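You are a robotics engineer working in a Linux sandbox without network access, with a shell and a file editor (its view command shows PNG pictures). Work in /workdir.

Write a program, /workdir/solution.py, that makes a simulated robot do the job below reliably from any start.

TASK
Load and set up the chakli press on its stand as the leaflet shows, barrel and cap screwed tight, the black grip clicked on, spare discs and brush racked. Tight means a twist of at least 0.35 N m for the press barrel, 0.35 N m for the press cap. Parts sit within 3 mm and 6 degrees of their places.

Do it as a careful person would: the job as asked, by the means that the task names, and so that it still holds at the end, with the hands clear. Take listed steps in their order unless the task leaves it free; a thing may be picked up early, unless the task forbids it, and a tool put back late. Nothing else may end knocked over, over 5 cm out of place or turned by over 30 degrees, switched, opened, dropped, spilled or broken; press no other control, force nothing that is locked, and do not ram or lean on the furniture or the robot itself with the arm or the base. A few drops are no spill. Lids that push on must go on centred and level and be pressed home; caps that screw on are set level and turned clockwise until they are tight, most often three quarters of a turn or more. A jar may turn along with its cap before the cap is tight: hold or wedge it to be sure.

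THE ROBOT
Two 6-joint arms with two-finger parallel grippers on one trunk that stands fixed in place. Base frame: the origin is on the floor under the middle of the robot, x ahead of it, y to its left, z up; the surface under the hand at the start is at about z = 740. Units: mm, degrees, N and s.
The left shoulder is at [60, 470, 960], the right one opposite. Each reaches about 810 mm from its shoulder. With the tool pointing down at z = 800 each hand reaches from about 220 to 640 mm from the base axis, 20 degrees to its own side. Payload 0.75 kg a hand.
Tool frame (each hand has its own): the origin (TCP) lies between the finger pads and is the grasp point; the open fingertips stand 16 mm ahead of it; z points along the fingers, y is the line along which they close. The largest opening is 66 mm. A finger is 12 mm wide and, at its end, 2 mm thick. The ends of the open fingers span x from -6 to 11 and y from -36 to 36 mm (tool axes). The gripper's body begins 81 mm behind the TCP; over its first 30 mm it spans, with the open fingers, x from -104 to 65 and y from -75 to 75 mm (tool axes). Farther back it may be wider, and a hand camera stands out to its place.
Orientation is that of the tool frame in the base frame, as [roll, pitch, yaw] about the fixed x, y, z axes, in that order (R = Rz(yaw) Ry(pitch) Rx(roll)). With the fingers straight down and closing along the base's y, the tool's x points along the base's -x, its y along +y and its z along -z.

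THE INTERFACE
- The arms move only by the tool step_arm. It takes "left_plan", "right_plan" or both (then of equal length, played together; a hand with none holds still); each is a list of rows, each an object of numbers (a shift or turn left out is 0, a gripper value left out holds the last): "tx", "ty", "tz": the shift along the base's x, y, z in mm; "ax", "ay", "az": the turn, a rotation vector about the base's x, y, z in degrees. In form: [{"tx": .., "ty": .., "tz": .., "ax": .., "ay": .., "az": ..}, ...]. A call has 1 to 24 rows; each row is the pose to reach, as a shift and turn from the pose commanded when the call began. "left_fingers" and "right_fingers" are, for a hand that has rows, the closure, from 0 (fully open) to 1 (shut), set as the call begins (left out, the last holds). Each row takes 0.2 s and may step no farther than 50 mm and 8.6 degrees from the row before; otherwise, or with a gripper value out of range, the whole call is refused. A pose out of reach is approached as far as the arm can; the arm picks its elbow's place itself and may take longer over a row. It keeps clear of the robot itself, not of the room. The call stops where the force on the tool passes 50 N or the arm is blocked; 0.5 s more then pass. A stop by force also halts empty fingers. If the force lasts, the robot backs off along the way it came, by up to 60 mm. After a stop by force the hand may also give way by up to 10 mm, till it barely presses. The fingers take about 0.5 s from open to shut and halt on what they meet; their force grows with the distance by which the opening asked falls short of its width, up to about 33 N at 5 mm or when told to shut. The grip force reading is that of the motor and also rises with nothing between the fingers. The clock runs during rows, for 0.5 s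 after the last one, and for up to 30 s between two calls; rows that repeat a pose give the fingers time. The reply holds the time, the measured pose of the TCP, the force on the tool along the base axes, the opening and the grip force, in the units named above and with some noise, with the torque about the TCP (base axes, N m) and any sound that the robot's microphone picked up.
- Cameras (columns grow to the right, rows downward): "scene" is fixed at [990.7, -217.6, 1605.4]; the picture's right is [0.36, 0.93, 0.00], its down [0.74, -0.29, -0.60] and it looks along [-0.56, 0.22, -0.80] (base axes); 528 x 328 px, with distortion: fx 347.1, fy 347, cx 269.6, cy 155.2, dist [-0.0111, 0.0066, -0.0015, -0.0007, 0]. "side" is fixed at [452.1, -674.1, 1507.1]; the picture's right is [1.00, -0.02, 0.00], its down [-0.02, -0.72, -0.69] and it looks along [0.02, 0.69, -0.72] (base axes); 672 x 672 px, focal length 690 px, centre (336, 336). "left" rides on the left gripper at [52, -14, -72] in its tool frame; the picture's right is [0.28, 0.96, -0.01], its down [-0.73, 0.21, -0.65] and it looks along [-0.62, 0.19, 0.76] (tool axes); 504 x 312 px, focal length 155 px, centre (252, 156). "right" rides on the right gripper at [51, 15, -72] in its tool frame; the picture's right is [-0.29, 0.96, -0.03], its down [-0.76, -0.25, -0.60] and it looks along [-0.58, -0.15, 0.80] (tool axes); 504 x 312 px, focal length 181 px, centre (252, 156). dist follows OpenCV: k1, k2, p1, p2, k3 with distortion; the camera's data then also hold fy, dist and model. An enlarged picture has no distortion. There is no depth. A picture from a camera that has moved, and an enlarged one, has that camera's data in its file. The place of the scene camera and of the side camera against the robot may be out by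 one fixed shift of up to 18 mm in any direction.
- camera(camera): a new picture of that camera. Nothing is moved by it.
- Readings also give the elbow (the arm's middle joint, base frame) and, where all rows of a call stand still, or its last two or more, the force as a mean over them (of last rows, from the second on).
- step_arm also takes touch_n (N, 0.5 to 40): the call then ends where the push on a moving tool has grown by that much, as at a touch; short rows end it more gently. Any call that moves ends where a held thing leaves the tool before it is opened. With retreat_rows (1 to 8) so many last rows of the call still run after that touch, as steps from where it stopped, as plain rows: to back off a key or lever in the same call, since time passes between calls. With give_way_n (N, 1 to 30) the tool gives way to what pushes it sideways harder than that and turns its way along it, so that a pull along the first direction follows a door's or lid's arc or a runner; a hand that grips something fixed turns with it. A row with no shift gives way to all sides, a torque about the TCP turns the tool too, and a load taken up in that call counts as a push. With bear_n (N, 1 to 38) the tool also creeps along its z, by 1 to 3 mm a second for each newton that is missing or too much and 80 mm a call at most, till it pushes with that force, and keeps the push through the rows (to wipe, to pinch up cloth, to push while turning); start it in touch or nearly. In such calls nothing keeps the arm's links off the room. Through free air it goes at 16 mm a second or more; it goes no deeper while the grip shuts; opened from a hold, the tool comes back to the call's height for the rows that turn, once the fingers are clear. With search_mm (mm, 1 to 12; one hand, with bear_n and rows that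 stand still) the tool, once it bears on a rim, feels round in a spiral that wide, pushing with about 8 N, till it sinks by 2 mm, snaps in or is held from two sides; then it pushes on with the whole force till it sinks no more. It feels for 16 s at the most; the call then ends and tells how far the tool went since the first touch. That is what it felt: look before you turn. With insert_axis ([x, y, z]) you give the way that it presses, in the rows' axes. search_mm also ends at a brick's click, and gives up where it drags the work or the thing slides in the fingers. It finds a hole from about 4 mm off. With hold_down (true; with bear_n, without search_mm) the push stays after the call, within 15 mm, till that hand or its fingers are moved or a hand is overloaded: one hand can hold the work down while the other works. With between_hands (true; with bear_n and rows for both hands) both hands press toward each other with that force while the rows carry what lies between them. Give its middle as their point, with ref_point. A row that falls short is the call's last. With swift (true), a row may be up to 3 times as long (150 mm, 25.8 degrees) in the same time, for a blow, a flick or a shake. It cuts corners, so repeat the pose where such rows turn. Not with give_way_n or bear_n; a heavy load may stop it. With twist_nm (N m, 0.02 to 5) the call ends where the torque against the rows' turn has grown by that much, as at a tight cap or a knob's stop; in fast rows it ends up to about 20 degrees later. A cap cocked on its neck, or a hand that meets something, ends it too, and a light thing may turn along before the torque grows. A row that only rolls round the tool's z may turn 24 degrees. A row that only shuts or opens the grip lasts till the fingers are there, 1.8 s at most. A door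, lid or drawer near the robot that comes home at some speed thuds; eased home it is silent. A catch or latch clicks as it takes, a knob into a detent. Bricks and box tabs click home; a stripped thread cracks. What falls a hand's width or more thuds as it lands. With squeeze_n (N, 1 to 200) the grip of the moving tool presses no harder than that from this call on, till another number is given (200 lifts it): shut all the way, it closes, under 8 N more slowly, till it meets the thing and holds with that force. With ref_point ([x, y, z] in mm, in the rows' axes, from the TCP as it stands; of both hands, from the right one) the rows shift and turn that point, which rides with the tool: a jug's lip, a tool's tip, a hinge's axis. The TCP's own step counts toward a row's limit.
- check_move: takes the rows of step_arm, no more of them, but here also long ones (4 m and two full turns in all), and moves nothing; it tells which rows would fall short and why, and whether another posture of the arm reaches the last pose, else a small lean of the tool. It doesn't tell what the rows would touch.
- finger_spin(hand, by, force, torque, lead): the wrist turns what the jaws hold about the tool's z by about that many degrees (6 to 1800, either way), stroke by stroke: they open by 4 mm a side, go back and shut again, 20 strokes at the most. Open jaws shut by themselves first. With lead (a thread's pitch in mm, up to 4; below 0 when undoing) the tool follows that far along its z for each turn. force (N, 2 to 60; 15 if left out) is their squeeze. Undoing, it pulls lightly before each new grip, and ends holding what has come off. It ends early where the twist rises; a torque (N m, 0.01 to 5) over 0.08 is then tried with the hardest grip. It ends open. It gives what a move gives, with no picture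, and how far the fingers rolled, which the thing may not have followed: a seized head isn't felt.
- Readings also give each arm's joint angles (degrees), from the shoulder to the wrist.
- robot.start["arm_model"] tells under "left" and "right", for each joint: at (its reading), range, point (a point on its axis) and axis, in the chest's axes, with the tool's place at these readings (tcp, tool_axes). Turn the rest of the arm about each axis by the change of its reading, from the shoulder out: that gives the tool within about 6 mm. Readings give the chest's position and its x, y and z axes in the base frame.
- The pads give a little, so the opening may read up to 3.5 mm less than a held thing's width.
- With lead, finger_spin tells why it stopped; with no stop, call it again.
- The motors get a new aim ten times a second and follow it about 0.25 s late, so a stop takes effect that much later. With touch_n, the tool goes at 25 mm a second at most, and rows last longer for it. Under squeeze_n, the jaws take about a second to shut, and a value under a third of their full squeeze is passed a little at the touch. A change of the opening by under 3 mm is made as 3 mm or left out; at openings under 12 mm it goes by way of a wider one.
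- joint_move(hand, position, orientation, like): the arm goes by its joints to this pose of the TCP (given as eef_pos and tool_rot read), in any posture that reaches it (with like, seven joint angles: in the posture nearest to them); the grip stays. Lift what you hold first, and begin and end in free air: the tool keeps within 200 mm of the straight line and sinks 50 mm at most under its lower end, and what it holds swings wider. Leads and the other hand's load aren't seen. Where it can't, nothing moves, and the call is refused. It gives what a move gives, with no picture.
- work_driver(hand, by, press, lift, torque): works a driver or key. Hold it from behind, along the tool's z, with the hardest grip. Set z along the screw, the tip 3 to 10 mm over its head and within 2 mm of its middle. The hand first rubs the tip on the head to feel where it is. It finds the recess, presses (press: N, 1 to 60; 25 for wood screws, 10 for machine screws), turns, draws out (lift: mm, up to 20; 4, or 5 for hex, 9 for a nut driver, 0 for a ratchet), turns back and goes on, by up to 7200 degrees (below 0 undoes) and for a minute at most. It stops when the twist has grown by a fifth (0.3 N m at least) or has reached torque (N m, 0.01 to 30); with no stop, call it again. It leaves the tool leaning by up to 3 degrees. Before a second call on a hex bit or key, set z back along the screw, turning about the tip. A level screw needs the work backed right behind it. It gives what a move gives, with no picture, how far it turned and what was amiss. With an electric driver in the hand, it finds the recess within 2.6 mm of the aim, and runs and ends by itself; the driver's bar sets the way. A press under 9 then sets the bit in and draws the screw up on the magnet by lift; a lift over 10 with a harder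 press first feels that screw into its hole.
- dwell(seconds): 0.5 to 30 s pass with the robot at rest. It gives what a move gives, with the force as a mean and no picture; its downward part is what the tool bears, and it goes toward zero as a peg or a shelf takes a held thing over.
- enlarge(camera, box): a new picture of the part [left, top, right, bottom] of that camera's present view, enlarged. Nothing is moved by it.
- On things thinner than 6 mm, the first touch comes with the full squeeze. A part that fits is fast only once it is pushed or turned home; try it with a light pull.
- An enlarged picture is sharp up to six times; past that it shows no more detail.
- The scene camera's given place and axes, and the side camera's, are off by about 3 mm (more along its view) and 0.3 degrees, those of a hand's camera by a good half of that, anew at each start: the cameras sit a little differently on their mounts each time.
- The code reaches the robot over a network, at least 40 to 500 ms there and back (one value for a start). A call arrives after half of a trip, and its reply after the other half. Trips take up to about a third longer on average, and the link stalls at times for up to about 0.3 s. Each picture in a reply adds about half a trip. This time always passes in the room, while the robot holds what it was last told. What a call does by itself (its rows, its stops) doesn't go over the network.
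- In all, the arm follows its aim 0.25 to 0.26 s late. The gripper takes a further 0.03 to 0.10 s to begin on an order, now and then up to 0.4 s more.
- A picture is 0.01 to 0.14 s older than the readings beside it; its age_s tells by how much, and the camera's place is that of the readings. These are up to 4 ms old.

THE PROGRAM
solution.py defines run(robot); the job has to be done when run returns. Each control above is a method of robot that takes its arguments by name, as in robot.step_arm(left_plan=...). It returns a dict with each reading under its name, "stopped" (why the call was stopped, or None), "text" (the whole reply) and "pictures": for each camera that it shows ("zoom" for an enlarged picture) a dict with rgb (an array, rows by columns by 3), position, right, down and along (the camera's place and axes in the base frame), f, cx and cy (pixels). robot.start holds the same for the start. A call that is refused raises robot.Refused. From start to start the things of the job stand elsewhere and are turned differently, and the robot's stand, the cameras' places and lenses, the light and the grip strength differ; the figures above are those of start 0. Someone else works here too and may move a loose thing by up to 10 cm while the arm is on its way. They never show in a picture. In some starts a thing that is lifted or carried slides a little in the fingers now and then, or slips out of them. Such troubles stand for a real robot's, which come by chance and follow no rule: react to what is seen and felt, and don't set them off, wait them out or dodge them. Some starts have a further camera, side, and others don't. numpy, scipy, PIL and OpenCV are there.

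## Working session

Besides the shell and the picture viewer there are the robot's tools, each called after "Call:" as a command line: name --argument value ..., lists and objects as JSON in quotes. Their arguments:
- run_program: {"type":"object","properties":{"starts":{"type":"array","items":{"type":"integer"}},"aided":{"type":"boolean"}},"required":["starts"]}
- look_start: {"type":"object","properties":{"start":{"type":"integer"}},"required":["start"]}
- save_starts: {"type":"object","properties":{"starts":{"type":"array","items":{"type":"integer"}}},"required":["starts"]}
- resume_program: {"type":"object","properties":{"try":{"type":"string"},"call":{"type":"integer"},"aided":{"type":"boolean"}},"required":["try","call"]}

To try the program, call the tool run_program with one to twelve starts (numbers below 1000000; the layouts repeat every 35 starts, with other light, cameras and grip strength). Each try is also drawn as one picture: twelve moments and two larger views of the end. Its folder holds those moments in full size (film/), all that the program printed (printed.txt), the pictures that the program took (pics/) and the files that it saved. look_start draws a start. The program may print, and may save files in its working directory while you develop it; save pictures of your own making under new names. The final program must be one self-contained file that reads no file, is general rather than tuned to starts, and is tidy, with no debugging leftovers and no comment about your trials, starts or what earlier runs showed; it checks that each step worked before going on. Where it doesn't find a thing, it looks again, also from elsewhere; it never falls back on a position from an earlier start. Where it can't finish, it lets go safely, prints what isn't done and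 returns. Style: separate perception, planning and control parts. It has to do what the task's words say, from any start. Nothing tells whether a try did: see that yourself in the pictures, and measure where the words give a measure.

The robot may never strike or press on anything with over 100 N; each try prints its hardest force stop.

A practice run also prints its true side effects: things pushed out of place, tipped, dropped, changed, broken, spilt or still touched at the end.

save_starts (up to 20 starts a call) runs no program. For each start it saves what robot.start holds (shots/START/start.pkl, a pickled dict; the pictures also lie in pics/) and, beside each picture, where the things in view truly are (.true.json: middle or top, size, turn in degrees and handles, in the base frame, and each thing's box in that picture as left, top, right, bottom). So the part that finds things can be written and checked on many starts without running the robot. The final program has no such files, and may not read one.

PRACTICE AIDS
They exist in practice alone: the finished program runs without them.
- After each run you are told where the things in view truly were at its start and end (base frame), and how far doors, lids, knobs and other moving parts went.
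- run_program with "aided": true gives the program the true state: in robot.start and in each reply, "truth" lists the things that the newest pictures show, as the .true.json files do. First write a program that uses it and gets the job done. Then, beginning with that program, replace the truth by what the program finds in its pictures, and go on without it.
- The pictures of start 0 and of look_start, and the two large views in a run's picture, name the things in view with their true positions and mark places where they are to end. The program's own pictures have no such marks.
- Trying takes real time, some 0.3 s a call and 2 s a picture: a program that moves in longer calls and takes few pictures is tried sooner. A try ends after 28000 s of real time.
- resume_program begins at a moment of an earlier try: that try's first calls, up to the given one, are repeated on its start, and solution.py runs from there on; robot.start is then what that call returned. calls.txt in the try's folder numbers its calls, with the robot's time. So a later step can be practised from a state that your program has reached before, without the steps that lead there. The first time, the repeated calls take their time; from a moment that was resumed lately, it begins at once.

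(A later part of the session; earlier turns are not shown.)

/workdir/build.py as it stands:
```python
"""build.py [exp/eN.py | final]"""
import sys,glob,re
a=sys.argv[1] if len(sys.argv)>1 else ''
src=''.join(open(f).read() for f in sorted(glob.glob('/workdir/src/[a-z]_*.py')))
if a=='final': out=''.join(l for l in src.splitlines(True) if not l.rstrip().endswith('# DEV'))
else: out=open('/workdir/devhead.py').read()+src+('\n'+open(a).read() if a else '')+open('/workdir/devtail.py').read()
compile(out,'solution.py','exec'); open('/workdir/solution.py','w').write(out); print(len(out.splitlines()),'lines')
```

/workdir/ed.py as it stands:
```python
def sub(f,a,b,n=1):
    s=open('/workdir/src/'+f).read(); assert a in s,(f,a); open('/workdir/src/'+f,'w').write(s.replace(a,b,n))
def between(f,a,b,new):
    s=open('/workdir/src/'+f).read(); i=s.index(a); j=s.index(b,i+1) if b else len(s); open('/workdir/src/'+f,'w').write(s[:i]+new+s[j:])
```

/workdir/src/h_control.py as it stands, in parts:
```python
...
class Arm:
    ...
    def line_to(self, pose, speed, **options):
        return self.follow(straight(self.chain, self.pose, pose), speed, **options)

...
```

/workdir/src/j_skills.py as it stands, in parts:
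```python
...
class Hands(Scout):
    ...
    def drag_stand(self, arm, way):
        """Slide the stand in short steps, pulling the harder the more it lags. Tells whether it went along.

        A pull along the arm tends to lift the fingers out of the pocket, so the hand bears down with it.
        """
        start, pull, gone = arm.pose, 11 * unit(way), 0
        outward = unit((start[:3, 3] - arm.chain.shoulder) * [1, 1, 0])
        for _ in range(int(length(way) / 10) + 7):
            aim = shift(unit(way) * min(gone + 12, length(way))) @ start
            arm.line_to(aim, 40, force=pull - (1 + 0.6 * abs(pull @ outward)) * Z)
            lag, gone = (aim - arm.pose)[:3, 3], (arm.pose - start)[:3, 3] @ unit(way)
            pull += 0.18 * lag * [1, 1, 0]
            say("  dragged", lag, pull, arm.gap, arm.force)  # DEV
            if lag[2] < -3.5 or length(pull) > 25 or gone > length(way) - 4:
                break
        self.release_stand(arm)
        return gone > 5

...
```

Call:
run_program --starts '[118,146,170,171,149,172,141,147]' --aided true

```text
start 118: the program ran to its end; ended at 375 s after 174 calls; force stops 0; side effects: none; picture: runs/048_start118/film.png
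truly, at the start (base frame, mm): press stand middle [421.0, -86.0, 755.0], turned -7.0 degrees; steel press disc middle [320.0, -444.0, 766.0], turned 86.0 degrees; steel press disc middle [368.0, -440.0, 766.0], turned 92.0 degrees; steel press disc middle [397.0, -439.0, 766.0], turned 92.0 degrees; steel press disc middle [426.0, -439.0, 766.0], turned 92.0 degrees; steel press disc middle [455.0, -438.0, 766.0], turned 92.0 degrees; steel press disc middle [484.0, -437.0, 766.0], turned 92.0 degrees; six sided press ring middle [516.0, 109.0, 754.0], turned -130.0 degrees; brass star disc middle [297.0, -347.0, 754.0], turned 119.0 degrees; dough roll middle [326.0, 71.0, 773.0], turned -159.0 degrees; press plunger middle [349.0, 310.0, 788.0], turned -141.0 degrees; steel wing grip middle [317.0, 200.0, 756.0], turned 92.0 degrees; blue disc brush middle [446.0, -344.0, 785.0], turned -29.0 degrees; press barrel middle [511.0, 191.0, 771.0], turned -26.0 degrees; press cap middle [418.0, 111.0, 759.0], turned 21.0 degrees; black palm grip middle [374.0, -340.0, 757.0], turned -88.0 degrees
truly, at the end (base frame, mm): press stand middle [370.0, -43.0, 755.0], turned -7.0 degrees; steel press disc middle [320.0, -444.0, 766.0], turned 86.0 degrees; steel press disc middle [368.0, -440.0, 766.0], turned 92.0 degrees; steel press disc middle [397.0, -439.0, 766.0], turned 92.0 degrees; steel press disc middle [426.0, -439.0, 766.0], turned 92.0 degrees; steel press disc middle [455.0, -438.0, 766.0], turned 92.0 degrees; steel press disc middle [484.0, -437.0, 766.0], turned 92.0 degrees; six sided press ring middle [516.0, 109.0, 754.0], turned -130.0 degrees; brass star disc middle [297.0, -347.0, 754.0], turned 119.0 degrees; dough roll middle [326.0, 71.0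, 773.0], turned -159.0 degrees; press plunger middle [349.0, 310.0, 788.0], turned -141.0 degrees; steel wing grip middle [317.0, 200.0, 756.0], turned 92.0 degrees; blue disc brush middle [446.0, -344.0, 785.0], turned -29.0 degrees; press barrel middle [511.0, 191.0, 771.0], turned -26.0 degrees; press cap middle [418.0, 111.0, 759.0], turned 21.0 degrees; black palm grip middle [374.0, -340.0, 757.0], turned -88.0 degrees

start 146: the program ran to its end; ended at 338 s after 160 calls; force stops 0; side effects: none; picture: runs/048_start146/film.png
truly, at the start (base frame, mm): press stand middle [453.0, -16.0, 770.0], turned 174.0 degrees; steel press disc middle [429.0, -342.0, 781.0], turned 91.0 degrees; steel press disc middle [459.0, -342.0, 781.0], turned 91.0 degrees; steel press disc middle [489.0, -342.0, 781.0], turned 91.0 degrees; steel press disc middle [520.0, -341.0, 781.0], turned 91.0 degrees; steel press disc middle [550.0, -341.0, 781.0], turned 91.0 degrees; steel press disc middle [580.0, -341.0, 781.0], turned 91.0 degrees; six sided press ring middle [521.0, 161.0, 767.0], turned 144.0 degrees; brass star disc middle [385.0, -252.0, 769.0], turned 84.0 degrees; dough roll middle [335.0, 320.0, 787.0], turned -152.0 degrees; press plunger middle [464.0, 294.0, 803.0], turned -46.0 degrees; steel wing grip middle [352.0, 227.0, 769.0], turned -81.0 degrees; blue disc brush middle [564.0, -247.0, 802.0], turned 120.0 degrees; press barrel middle [590.0, 293.0, 782.0], turned -38.0 degrees; press cap middle [437.0, 157.0, 772.0], turned -143.0 degrees; black palm grip middle [459.0, -225.0, 772.0], turned -83.0 degrees
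truly, at the end (base frame, mm): press stand middle [387.0, -62.0, 770.0], turned -175.0 degrees; steel press disc middle [429.0, -342.0, 781.0], turned 91.0 degrees; steel press disc middle [459.0, -342.0, 781.0], turned 91.0 degrees; steel press disc middle [489.0, -342.0, 781.0], turned 91.0 degrees; steel press disc middle [520.0, -341.0, 781.0], turned 91.0 degrees; steel press disc middle [550.0, -341.0, 781.0], turned 91.0 degrees; steel press disc middle [580.0, -341.0, 781.0], turned 91.0 degrees; six sided press ring middle [521.0, 161.0, 767.0], turned 144.0 degrees; brass star disc middle [385.0, -252.0, 769.0], turned 84.0 degrees; dough roll middle [335.0, 320.0, 787.0], turned -152.0 degrees; press plunger middle [464.0, 294.0, 803.0], turned -46.0 degrees; steel wing grip middle [352.0, 227.0, 769.0], turned -81.0 degrees; blue disc brush middle [564.0, -247.0, 802.0], turned 120.0 degrees; press barrel middle [590.0, 293.0, 782.0], turned -38.0 degrees; press cap middle [437.0, 157.0, 772.0], turned -143.0 degrees; black palm grip middle [459.0, -225.0, 772.0], turned -83.0 degrees

start 170: the program ran to its end; ended at 281 s after 151 calls; force stops 0; side effects: none; picture: runs/048_start170/film.png
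truly, at the start (base frame, mm): press stand middle [420.0, 96.0, 763.0], turned -137.0 degrees; steel press disc middle [389.0, -230.0, 773.0], turned 86.0 degrees; steel press disc middle [417.0, -232.0, 773.0], turned 86.0 degrees; steel press disc middle [445.0, -234.0, 773.0], turned 86.0 degrees; steel press disc middle [473.0, -236.0, 773.0], turned 86.0 degrees; steel press disc middle [500.0, -238.0, 773.0], turned 86.0 degrees; steel press disc middle [528.0, -240.0, 773.0], turned 86.0 degrees; six sided press ring middle [520.0, 267.0, 761.0], turned -40.0 degrees; brass star disc middle [355.0, -145.0, 762.0], turned -87.0 degrees; dough roll middle [566.0, 482.0, 768.0], turned -178.0 degrees; press plunger middle [474.0, 440.0, 794.0], turned -48.0 degrees; steel wing grip middle [345.0, 353.0, 763.0], turned 115.0 degrees; blue disc brush middle [508.0, -132.0, 792.0], turned -66.0 degrees; press barrel middle [518.0, 372.0, 777.0], turned 109.0 degrees; press cap middle [422.0, 257.0, 766.0], turned -171.0 degrees; black palm grip middle [444.0, -118.0, 765.0], turned 116.0 degrees
truly, at the end (base frame, mm): press stand middle [373.0, 52.0, 763.0], turned -127.0 degrees; steel press disc middle [389.0, -230.0, 773.0], turned 86.0 degrees; steel press disc middle [417.0, -232.0, 773.0], turned 86.0 degrees; steel press disc middle [445.0, -234.0, 773.0], turned 86.0 degrees; steel press disc middle [473.0, -236.0, 773.0], turned 86.0 degrees; steel press disc middle [500.0, -238.0, 773.0], turned 86.0 degrees; steel press disc middle [528.0, -240.0, 773.0], turned 86.0 degrees; six sided press ring middle [520.0, 267.0, 761.0], turned -40.0 degrees; brass star disc middle [355.0, -145.0, 762.0], turned -87.0 degrees; dough roll middle [566.0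, 482.0, 768.0], turned -178.0 degrees; press plunger middle [474.0, 440.0, 794.0], turned -48.0 degrees; steel wing grip middle [345.0, 353.0, 763.0], turned 115.0 degrees; blue disc brush middle [508.0, -132.0, 792.0], turned -66.0 degrees; press barrel middle [518.0, 372.0, 777.0], turned 109.0 degrees; press cap middle [422.0, 257.0, 766.0], turned -171.0 degrees; black palm grip middle [444.0, -118.0, 765.0], turned 116.0 degrees

start 171: the program ran to its end; ended at 329 s after 171 calls; force stops 0; side effects: none; picture: runs/048_start171/film.png
truly, at the start (base frame, mm): press stand middle [424.0, -123.0, 762.0], turned -2.0 degrees; steel press disc middle [348.0, -374.0, 774.0], turned 87.0 degrees; steel press disc middle [379.0, -375.0, 774.0], turned 87.0 degrees; steel press disc middle [410.0, -377.0, 774.0], turned 87.0 degrees; steel press disc middle [442.0, -378.0, 774.0], turned 87.0 degrees; steel press disc middle [473.0, -380.0, 774.0], turned 88.0 degrees; steel press disc middle [504.0, -382.0, 774.0], turned 87.0 degrees; six sided press ring middle [516.0, 102.0, 759.0], turned -133.0 degrees; brass star disc middle [312.0, -281.0, 761.0], turned -87.0 degrees; dough roll middle [309.0, 71.0, 780.0], turned -135.0 degrees; press plunger middle [399.0, 271.0, 795.0], turned -149.0 degrees; steel wing grip middle [329.0, 185.0, 760.0], turned -97.0 degrees; blue disc brush middle [493.0, -285.0, 795.0], turned -134.0 degrees; press barrel middle [514.0, 275.0, 777.0], turned -14.0 degrees; press cap middle [423.0, 103.0, 764.0], turned 91.0 degrees; black palm grip middle [424.0, -269.0, 765.0], turned -144.0 degrees
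truly, at the end (base frame, mm): press stand middle [361.0, -41.0, 762.0], turned -13.0 degrees; steel press disc middle [348.0, -374.0, 774.0], turned 87.0 degrees; steel press disc middle [379.0, -375.0, 774.0], turned 87.0 degrees; steel press disc middle [410.0, -377.0, 774.0], turned 87.0 degrees; steel press disc middle [442.0, -378.0, 774.0], turned 87.0 degrees; steel press disc middle [473.0, -380.0, 774.0], turned 88.0 degrees; steel press disc middle [504.0, -382.0, 774.0], turned 87.0 degrees; six sided press ring middle [516.0, 102.0, 759.0], turned -133.0 degrees; brass star disc middle [312.0, -281.0, 761.0], turned -87.0 degrees; dough roll middle [309.0, 71.0, 780.0], turned -135.0 degrees; press plunger middle [399.0, 271.0, 795.0], turned -149.0 degrees; steel wing grip middle [329.0, 185.0, 760.0], turned -97.0 degrees; blue disc brush middle [493.0, -285.0, 795.0], turned -134.0 degrees; press barrel middle [514.0, 275.0, 777.0], turned -14.0 degrees; press cap middle [423.0, 103.0, 764.0], turned 91.0 degrees; black palm grip middle [424.0, -269.0, 765.0], turned -144.0 degrees

start 149: the program ran to its end; ended at 321 s after 182 calls; force stops 0; side effects: none; picture: runs/048_start149/film.png
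truly, at the start (base frame, mm): press stand middle [503.0, 5.0, 760.0], turned -88.0 degrees; steel press disc middle [436.0, -322.0, 771.0], turned 83.0 degrees; steel press disc middle [492.0, -323.0, 771.0], turned 102.0 degrees; steel press disc middle [522.0, -316.0, 771.0], turned 102.0 degrees; steel press disc middle [552.0, -310.0, 771.0], turned 102.0 degrees; steel press disc middle [582.0, -303.0, 771.0], turned 102.0 degrees; steel press disc middle [612.0, -297.0, 771.0], turned 102.0 degrees; six sided press ring middle [544.0, 168.0, 757.0], turned 167.0 degrees; brass star disc middle [403.0, -247.0, 759.0], turned -74.0 degrees; dough roll middle [433.0, 315.0, 777.0], turned -120.0 degrees; press plunger middle [599.0, 276.0, 793.0], turned 39.0 degrees; steel wing grip middle [339.0, 230.0, 758.0], turned -102.0 degrees; blue disc brush middle [584.0, -225.0, 792.0], turned -136.0 degrees; press barrel middle [600.0, 357.0, 770.0], turned -20.0 degrees; press cap middle [471.0, 178.0, 762.0], turned 63.0 degrees; black palm grip middle [487.0, -214.0, 762.0], turned -66.0 degrees
truly, at the end (base frame, mm): press stand middle [381.0, -29.0, 760.0], turned -89.0 degrees; steel press disc middle [436.0, -322.0, 771.0], turned 83.0 degrees; steel press disc middle [492.0, -323.0, 771.0], turned 102.0 degrees; steel press disc middle [522.0, -316.0, 771.0], turned 102.0 degrees; steel press disc middle [552.0, -310.0, 771.0], turned 102.0 degrees; steel press disc middle [582.0, -303.0, 771.0], turned 102.0 degrees; steel press disc middle [612.0, -297.0, 771.0], turned 102.0 degrees; six sided press ring middle [544.0, 168.0, 757.0], turned 167.0 degrees; brass star disc middle [403.0, -247.0, 759.0], turned -74.0 degrees; dough roll middle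 [433.0, 315.0, 777.0], turned -120.0 degrees; press plunger middle [599.0, 276.0, 793.0], turned 39.0 degrees; steel wing grip middle [339.0, 230.0, 758.0], turned -102.0 degrees; blue disc brush middle [584.0, -225.0, 792.0], turned -136.0 degrees; press barrel middle [600.0, 357.0, 770.0], turned -20.0 degrees; press cap middle [471.0, 178.0, 762.0], turned 63.0 degrees; black palm grip middle [487.0, -214.0, 762.0], turned -66.0 degrees

start 172: the program ran to its end; ended at 258 s after 144 calls; force stops 0; side effects: none; picture: runs/048_start172/film.png
truly, at the start (base frame, mm): press stand middle [455.0, 1.0, 760.0], turned -97.0 degrees; steel press disc middle [319.0, -315.0, 772.0], turned 79.0 degrees; steel press disc middle [373.0, -326.0, 772.0], turned 87.0 degrees; steel press disc middle [405.0, -327.0, 772.0], turned 87.0 degrees; steel press disc middle [437.0, -329.0, 772.0], turned 87.0 degrees; steel press disc middle [468.0, -330.0, 772.0], turned 87.0 degrees; steel press disc middle [500.0, -332.0, 772.0], turned 87.0 degrees; six sided press ring middle [539.0, 158.0, 757.0], turned -15.0 degrees; brass star disc middle [301.0, -221.0, 759.0], turned -90.0 degrees; dough roll middle [418.0, 318.0, 778.0], turned 36.0 degrees; press plunger middle [432.0, 382.0, 794.0], turned 146.0 degrees; steel wing grip middle [335.0, 271.0, 755.0], turned 56.0 degrees; blue disc brush middle [478.0, -214.0, 794.0], turned 144.0 degrees; press barrel middle [516.0, 341.0, 776.0], turned 7.0 degrees; press cap middle [414.0, 199.0, 762.0], turned 98.0 degrees; black palm grip middle [412.0, -214.0, 763.0], turned -67.0 degrees
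truly, at the end (base frame, mm): press stand middle [361.0, -21.0, 760.0], turned -100.0 degrees; steel press disc middle [319.0, -315.0, 772.0], turned 79.0 degrees; steel press disc middle [373.0, -326.0, 772.0], turned 87.0 degrees; steel press disc middle [405.0, -327.0, 772.0], turned 87.0 degrees; steel press disc middle [437.0, -329.0, 772.0], turned 87.0 degrees; steel press disc middle [468.0, -330.0, 772.0], turned 87.0 degrees; steel press disc middle [500.0, -332.0, 772.0], turned 87.0 degrees; six sided press ring middle [539.0, 158.0, 757.0], turned -15.0 degrees; brass star disc middle [301.0, -221.0, 759.0], turned -90.0 degrees; dough roll middle [418.0, 318.0, 778.0], turned 36.0 degrees; press plunger middle [432.0, 382.0, 794.0], turned 146.0 degrees; steel wing grip middle [335.0, 271.0, 755.0], turned 56.0 degrees; blue disc brush middle [478.0, -214.0, 794.0], turned 144.0 degrees; press barrel middle [516.0, 341.0, 776.0], turned 7.0 degrees; press cap middle [414.0, 199.0, 762.0], turned 98.0 degrees; black palm grip middle [412.0, -214.0, 763.0], turned -67.0 degrees

start 141: the program ran to its end; ended at 270 s after 137 calls; force stops 0; side effects: none; picture: runs/048_start141/film.png
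truly, at the start (base frame, mm): press stand middle [453.0, -44.0, 768.0], turned 162.0 degrees; steel press disc middle [354.0, -343.0, 780.0], turned 87.0 degrees; steel press disc middle [385.0, -344.0, 780.0], turned 87.0 degrees; steel press disc middle [416.0, -346.0, 780.0], turned 87.0 degrees; steel press disc middle [448.0, -348.0, 780.0], turned 87.0 degrees; steel press disc middle [479.0, -350.0, 780.0], turned 87.0 degrees; steel press disc middle [510.0, -352.0, 780.0], turned 87.0 degrees; six sided press ring middle [510.0, 106.0, 762.0], turned 100.0 degrees; brass star disc middle [324.0, -244.0, 768.0], turned 89.0 degrees; dough roll middle [460.0, 347.0, 787.0], turned 76.0 degrees; press plunger middle [492.0, 221.0, 803.0], turned -145.0 degrees; steel wing grip middle [355.0, 243.0, 768.0], turned -77.0 degrees; blue disc brush middle [500.0, -255.0, 801.0], turned -51.0 degrees; press barrel middle [568.0, 298.0, 785.0], turned 152.0 degrees; press cap middle [453.0, 152.0, 772.0], turned 167.0 degrees; black palm grip middle [398.0, -222.0, 771.0], turned -18.0 degrees
truly, at the end (base frame, mm): press stand middle [384.0, -65.0, 768.0], turned 168.0 degrees; steel press disc middle [354.0, -343.0, 780.0], turned 87.0 degrees; steel press disc middle [385.0, -344.0, 780.0], turned 87.0 degrees; steel press disc middle [416.0, -346.0, 780.0], turned 87.0 degrees; steel press disc middle [448.0, -348.0, 780.0], turned 87.0 degrees; steel press disc middle [479.0, -350.0, 780.0], turned 87.0 degrees; steel press disc middle [510.0, -352.0, 780.0], turned 87.0 degrees; six sided press ring middle [510.0, 106.0, 762.0], turned 100.0 degrees; brass star disc middle [324.0, -244.0, 768.0], turned 89.0 degrees; dough roll middle [460.0, 347.0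, 787.0], turned 76.0 degrees; press plunger middle [492.0, 221.0, 803.0], turned -145.0 degrees; steel wing grip middle [355.0, 243.0, 768.0], turned -77.0 degrees; blue disc brush middle [500.0, -255.0, 801.0], turned -51.0 degrees; press barrel middle [568.0, 298.0, 785.0], turned 154.0 degrees; press cap middle [453.0, 152.0, 772.0], turned 167.0 degrees; black palm grip middle [398.0, -222.0, 771.0], turned -18.0 degrees

start 147: the program ran to its end; ended at 259 s after 142 calls; force stops 0; side effects: none; picture: runs/048_start147/film.png
truly, at the start (base frame, mm): press stand middle [449.0, -83.0, 769.0], turned -69.0 degrees; steel press disc middle [415.0, -423.0, 779.0], turned 98.0 degrees; steel press disc middle [443.0, -419.0, 779.0], turned 98.0 degrees; steel press disc middle [472.0, -416.0, 779.0], turned 98.0 degrees; steel press disc middle [500.0, -412.0, 779.0], turned 98.0 degrees; steel press disc middle [529.0, -408.0, 779.0], turned 98.0 degrees; steel press disc middle [557.0, -404.0, 779.0], turned 98.0 degrees; six sided press ring middle [536.0, 89.0, 767.0], turned -61.0 degrees; brass star disc middle [368.0, -339.0, 768.0], turned -84.0 degrees; dough roll middle [327.0, 289.0, 787.0], turned 171.0 degrees; press plunger middle [471.0, 289.0, 801.0], turned -85.0 degrees; steel wing grip middle [344.0, 199.0, 770.0], turned 71.0 degrees; blue disc brush middle [531.0, -296.0, 799.0], turned -143.0 degrees; press barrel middle [476.0, 232.0, 784.0], turned -6.0 degrees; press cap middle [422.0, 130.0, 772.0], turned 44.0 degrees; black palm grip middle [443.0, -314.0, 771.0], turned -97.0 degrees
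truly, at the end (base frame, mm): press stand middle [399.0, -57.0, 769.0], turned -73.0 degrees; steel press disc middle [415.0, -423.0, 779.0], turned 98.0 degrees; steel press disc middle [443.0, -419.0, 779.0], turned 98.0 degrees; steel press disc middle [472.0, -416.0, 779.0], turned 98.0 degrees; steel press disc middle [500.0, -412.0, 779.0], turned 98.0 degrees; steel press disc middle [529.0, -408.0, 779.0], turned 98.0 degrees; steel press disc middle [557.0, -404.0, 779.0], turned 98.0 degrees; six sided press ring middle [536.0, 89.0, 767.0], turned -61.0 degrees; brass star disc middle [368.0, -339.0, 768.0], turned -84.0 degrees; dough roll middle [327.0, 289.0, 787.0], turned 171.0 degrees; press plunger middle [471.0, 289.0, 801.0], turned -85.0 degrees; steel wing grip middle [344.0, 199.0, 770.0], turned 71.0 degrees; blue disc brush middle [531.0, -296.0, 799.0], turned -143.0 degrees; press barrel middle [476.0, 232.0, 784.0], turned -6.0 degrees; press cap middle [422.0, 130.0, 772.0], turned 44.0 degrees; black palm grip middle [443.0, -314.0, 771.0], turned -97.0 degrees
```

```bash
cd /workdir && python exp/dg.py 048; grep -h -E "MISHAP" runs/048_*/log.txt; for r in 118 146; do grep -E "stand shift|dragged" runs/048_start$r/log.txt; done
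```

```text
-0.17 048_start118 r 86 K 0.32 z 0.27 -18/-1 1/0
-0.07 048_start118 r 50 K 0.26 z 0.11 -17/-0
-0.82 048_start141 r 82 K 2.89 z 1.57 -10/6 -7/4 -2/4 1/4 3/5 4/5
 0.16 048_start146 l 92 K 0.29 z -0.33 -5/5 -17/5 -13/5 10/11
-0.62 048_start146 r 30 K 1.41 z 1.04 -0/5 -3/4
-0.30 048_start147 r 89 K 0.47 z 0.46 -26/2 -8/2
-0.40 048_start149 l 126 K 0.87 z 0.84 -32/1 -6/0 6/1
-0.84 048_start149 r 63 K 2.52 z 1.44 -1/7 -1/6 -1/7
-0.82 048_start149 r 31 K 2.15 z 1.35 -1/6 -2/6 -3/7
 0.02 048_start170 l 70 K 0.26 z -0.04 -21/4 -6/8 -1/6 -2/7
-0.01 048_start171 r 106 K 0.26 z 0.02 -10/7 4/13 -17/7
 0.18 048_start171 r 50 K 0.33 z -0.27 -11/9 -4/9 -3/7
-0.44 048_start172 l 101 K 0.91 z 0.84 -33/3 -9/1 3/2 6/4 -1/3 4/3
[133 297s cpu29] stand shift [-70.  50.  -0.] [] 11.84 1.47
[147 323s cpu29]   dragged [ 13.   -12.63  -2.  ] [-6.61  4.12 -0.  ] 51.2 [13.4  3.7 -0.8]
[148 325s cpu29]   dragged [-1.93 -1.76 -4.29] [-6.96  3.8  -0.  ] 50.8 [11.7  1.3  0.2]
[154 336s cpu30] stand shift [-40.  30.  -0.] [] 5.77 1.27
[167 359s cpu30]   dragged [ 12.84 -11.42  -3.92] [-6.49  4.54 -0.  ] 51.2 [11.4  2.8 -0.4]
[173 369s cpu31] stand shift [0. 0. 0.] [] 2.76 2.76
[112 239s cpu24] stand shift [-60. -70.  -0.] [] 41.63 2.48
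[127 270s cpu25]   dragged [ 3.07  4.14 -0.69] [-6.61 -7.61 -0.  ] 53.3 [ 2.6 12.5  5.2]
[128 272s cpu25]   dragged [12.67 12.06 -1.78] [-4.33 -5.44 -0.  ] 53.8 [-0.4 11.7  5.1]
[129 274s cpu25]   dragged [ 9.44  8.93 -3.49] [-2.63 -3.83 -0.  ] 54.2 [-3.5 11.7  5.1]
[130 276s cpu25]   dragged [-8.7  -5.34 -5.61] [-4.19 -4.79 -0.  ] 54.0 [-4.8 17.4 11. ]
[136 286s cpu26] stand shift [-30.   0.  -0.] [] 8.05 1.65
[152 320s cpu26]   dragged [ 0.2  -0.83 -2.4 ] [-10.96  -0.15  -0.  ] 53.3 [14.2  4.2  4.7]
[153 322s cpu26]   dragged [ 3.19 -2.54 -2.68] [-10.39  -0.61  -0.  ] 53.5 [12.9  5.3  3.7]
[159 332s cpu27] stand shift [0. 0. 0.] [] 3.2 3.2
```

```bash
cd /workdir && cat > e.py <<'EOF'
from ed import *
sub('j_skills.py','''        A pull along the arm tends to lift the fingers out of the pocket, so the hand bears down with it.
''','''        The hand bears down only as much as keeps the fingers from riding up out of the pocket.
''')
sub('j_skills.py','''            arm.line_to(aim, 40, force=pull - (1 + 0.6 * abs(pull @ outward)) * Z)
''','''            push = 2 + 0.45 * abs(pull @ outward) + max((arm.pose - start)[2, 3], 0)
            arm.line_to(aim, 40, force=pull - push * Z)
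''')
EOF
python e.py; python build.py && python lint.py; cat exp/e7.py | head -40; ls shots | tr '\n' ' '
```

```text
2790 lines
def press_test(job,arm):
    T=arm.pose
    for f in (3,6,10,14,18,22,26,30):
        g=T.copy(); g[2,3]=arm.pose[2,3]
        r=arm.line_to(g,20,push=-Z*f); say('press',f,difference(arm.pose,T),arm.force,arm.gap)
        if 'click' in r['text']: break
    job.check_load(arm)
def screw_test(job,part):
    hold=[h for h in part.kind.holds if h.toward[2]<-.999][0]
    arm=min(job.arms,key=lambda a:length(part.centre-a.chain.shoulder))
    for stroke in range(5):
        G=part.symmetries@hold.tool(part.scale)@shift(X*2); q=arm.chain.solve(part.pose@G); i=np.abs(q[:,5]-150).argmin()
        if not job.take(part,Move(0,arm,hold,G[i])): continue
        T=arm.pose; tight=0; a=0; axis=part.centre; o=[]
        arm.line_to(T,40,push=-Z*3)
        while a<300:
            a+=2 if tight else 10
            goal=turn(-Z*a,axis)@T; goal[2,3]=arm.pose[2,3]
            r=arm.line_to(goal,60,push=-Z*3,rest=0)
            o.append(f"{wrap(heading(T[:,0])-heading(arm.pose[:,0])-a)+a:.0f}:{arm.torque[2]:.2f}/{(arm.pose-T)[2,3]:.1f}")
            if abs(arm.torque[2])>.2: tight+=1
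            if abs(arm.torque[2])>.6 or tight>10: break
        say('turn',*o)
        job.check_load(arm)
        job.let_go(arm); job.see_stand(arm.look(np.vstack(job.scene.stand.solids())),20); job.see(part,[arm.look(np.vstack(part.solids()),12)]); say('in stand',(inverse(job.scene.stand.pose)@part.pose)[:3,3]/part.scale)
        if tight>3 or abs(float(o[-1].split(':')[1].split('/')[0]))>.6: return
def run(robot):
    job=Job(robot); job.get_bearings(); steps=leaflet_steps(job.scene)
    job.arrange_stand()
    for step in steps[6:]:
        for _ in range(3):
            try: job.mount(step); break
            except Mishap as m: say('MISHAP',m); job.recover(job.active)
        if step.part.kind in (BARREL,CAP): screw_test(job,step.part)
    job.park()
0 1 10 11 12 13 14 15 17 18 19 2 20 21 22 23 24 25 26 27 28 29 3 30 31 32 33 34 35 35008 35015 36 37 38 4 43 5 50 6 7 70 700008 78 8 9 999985 
```

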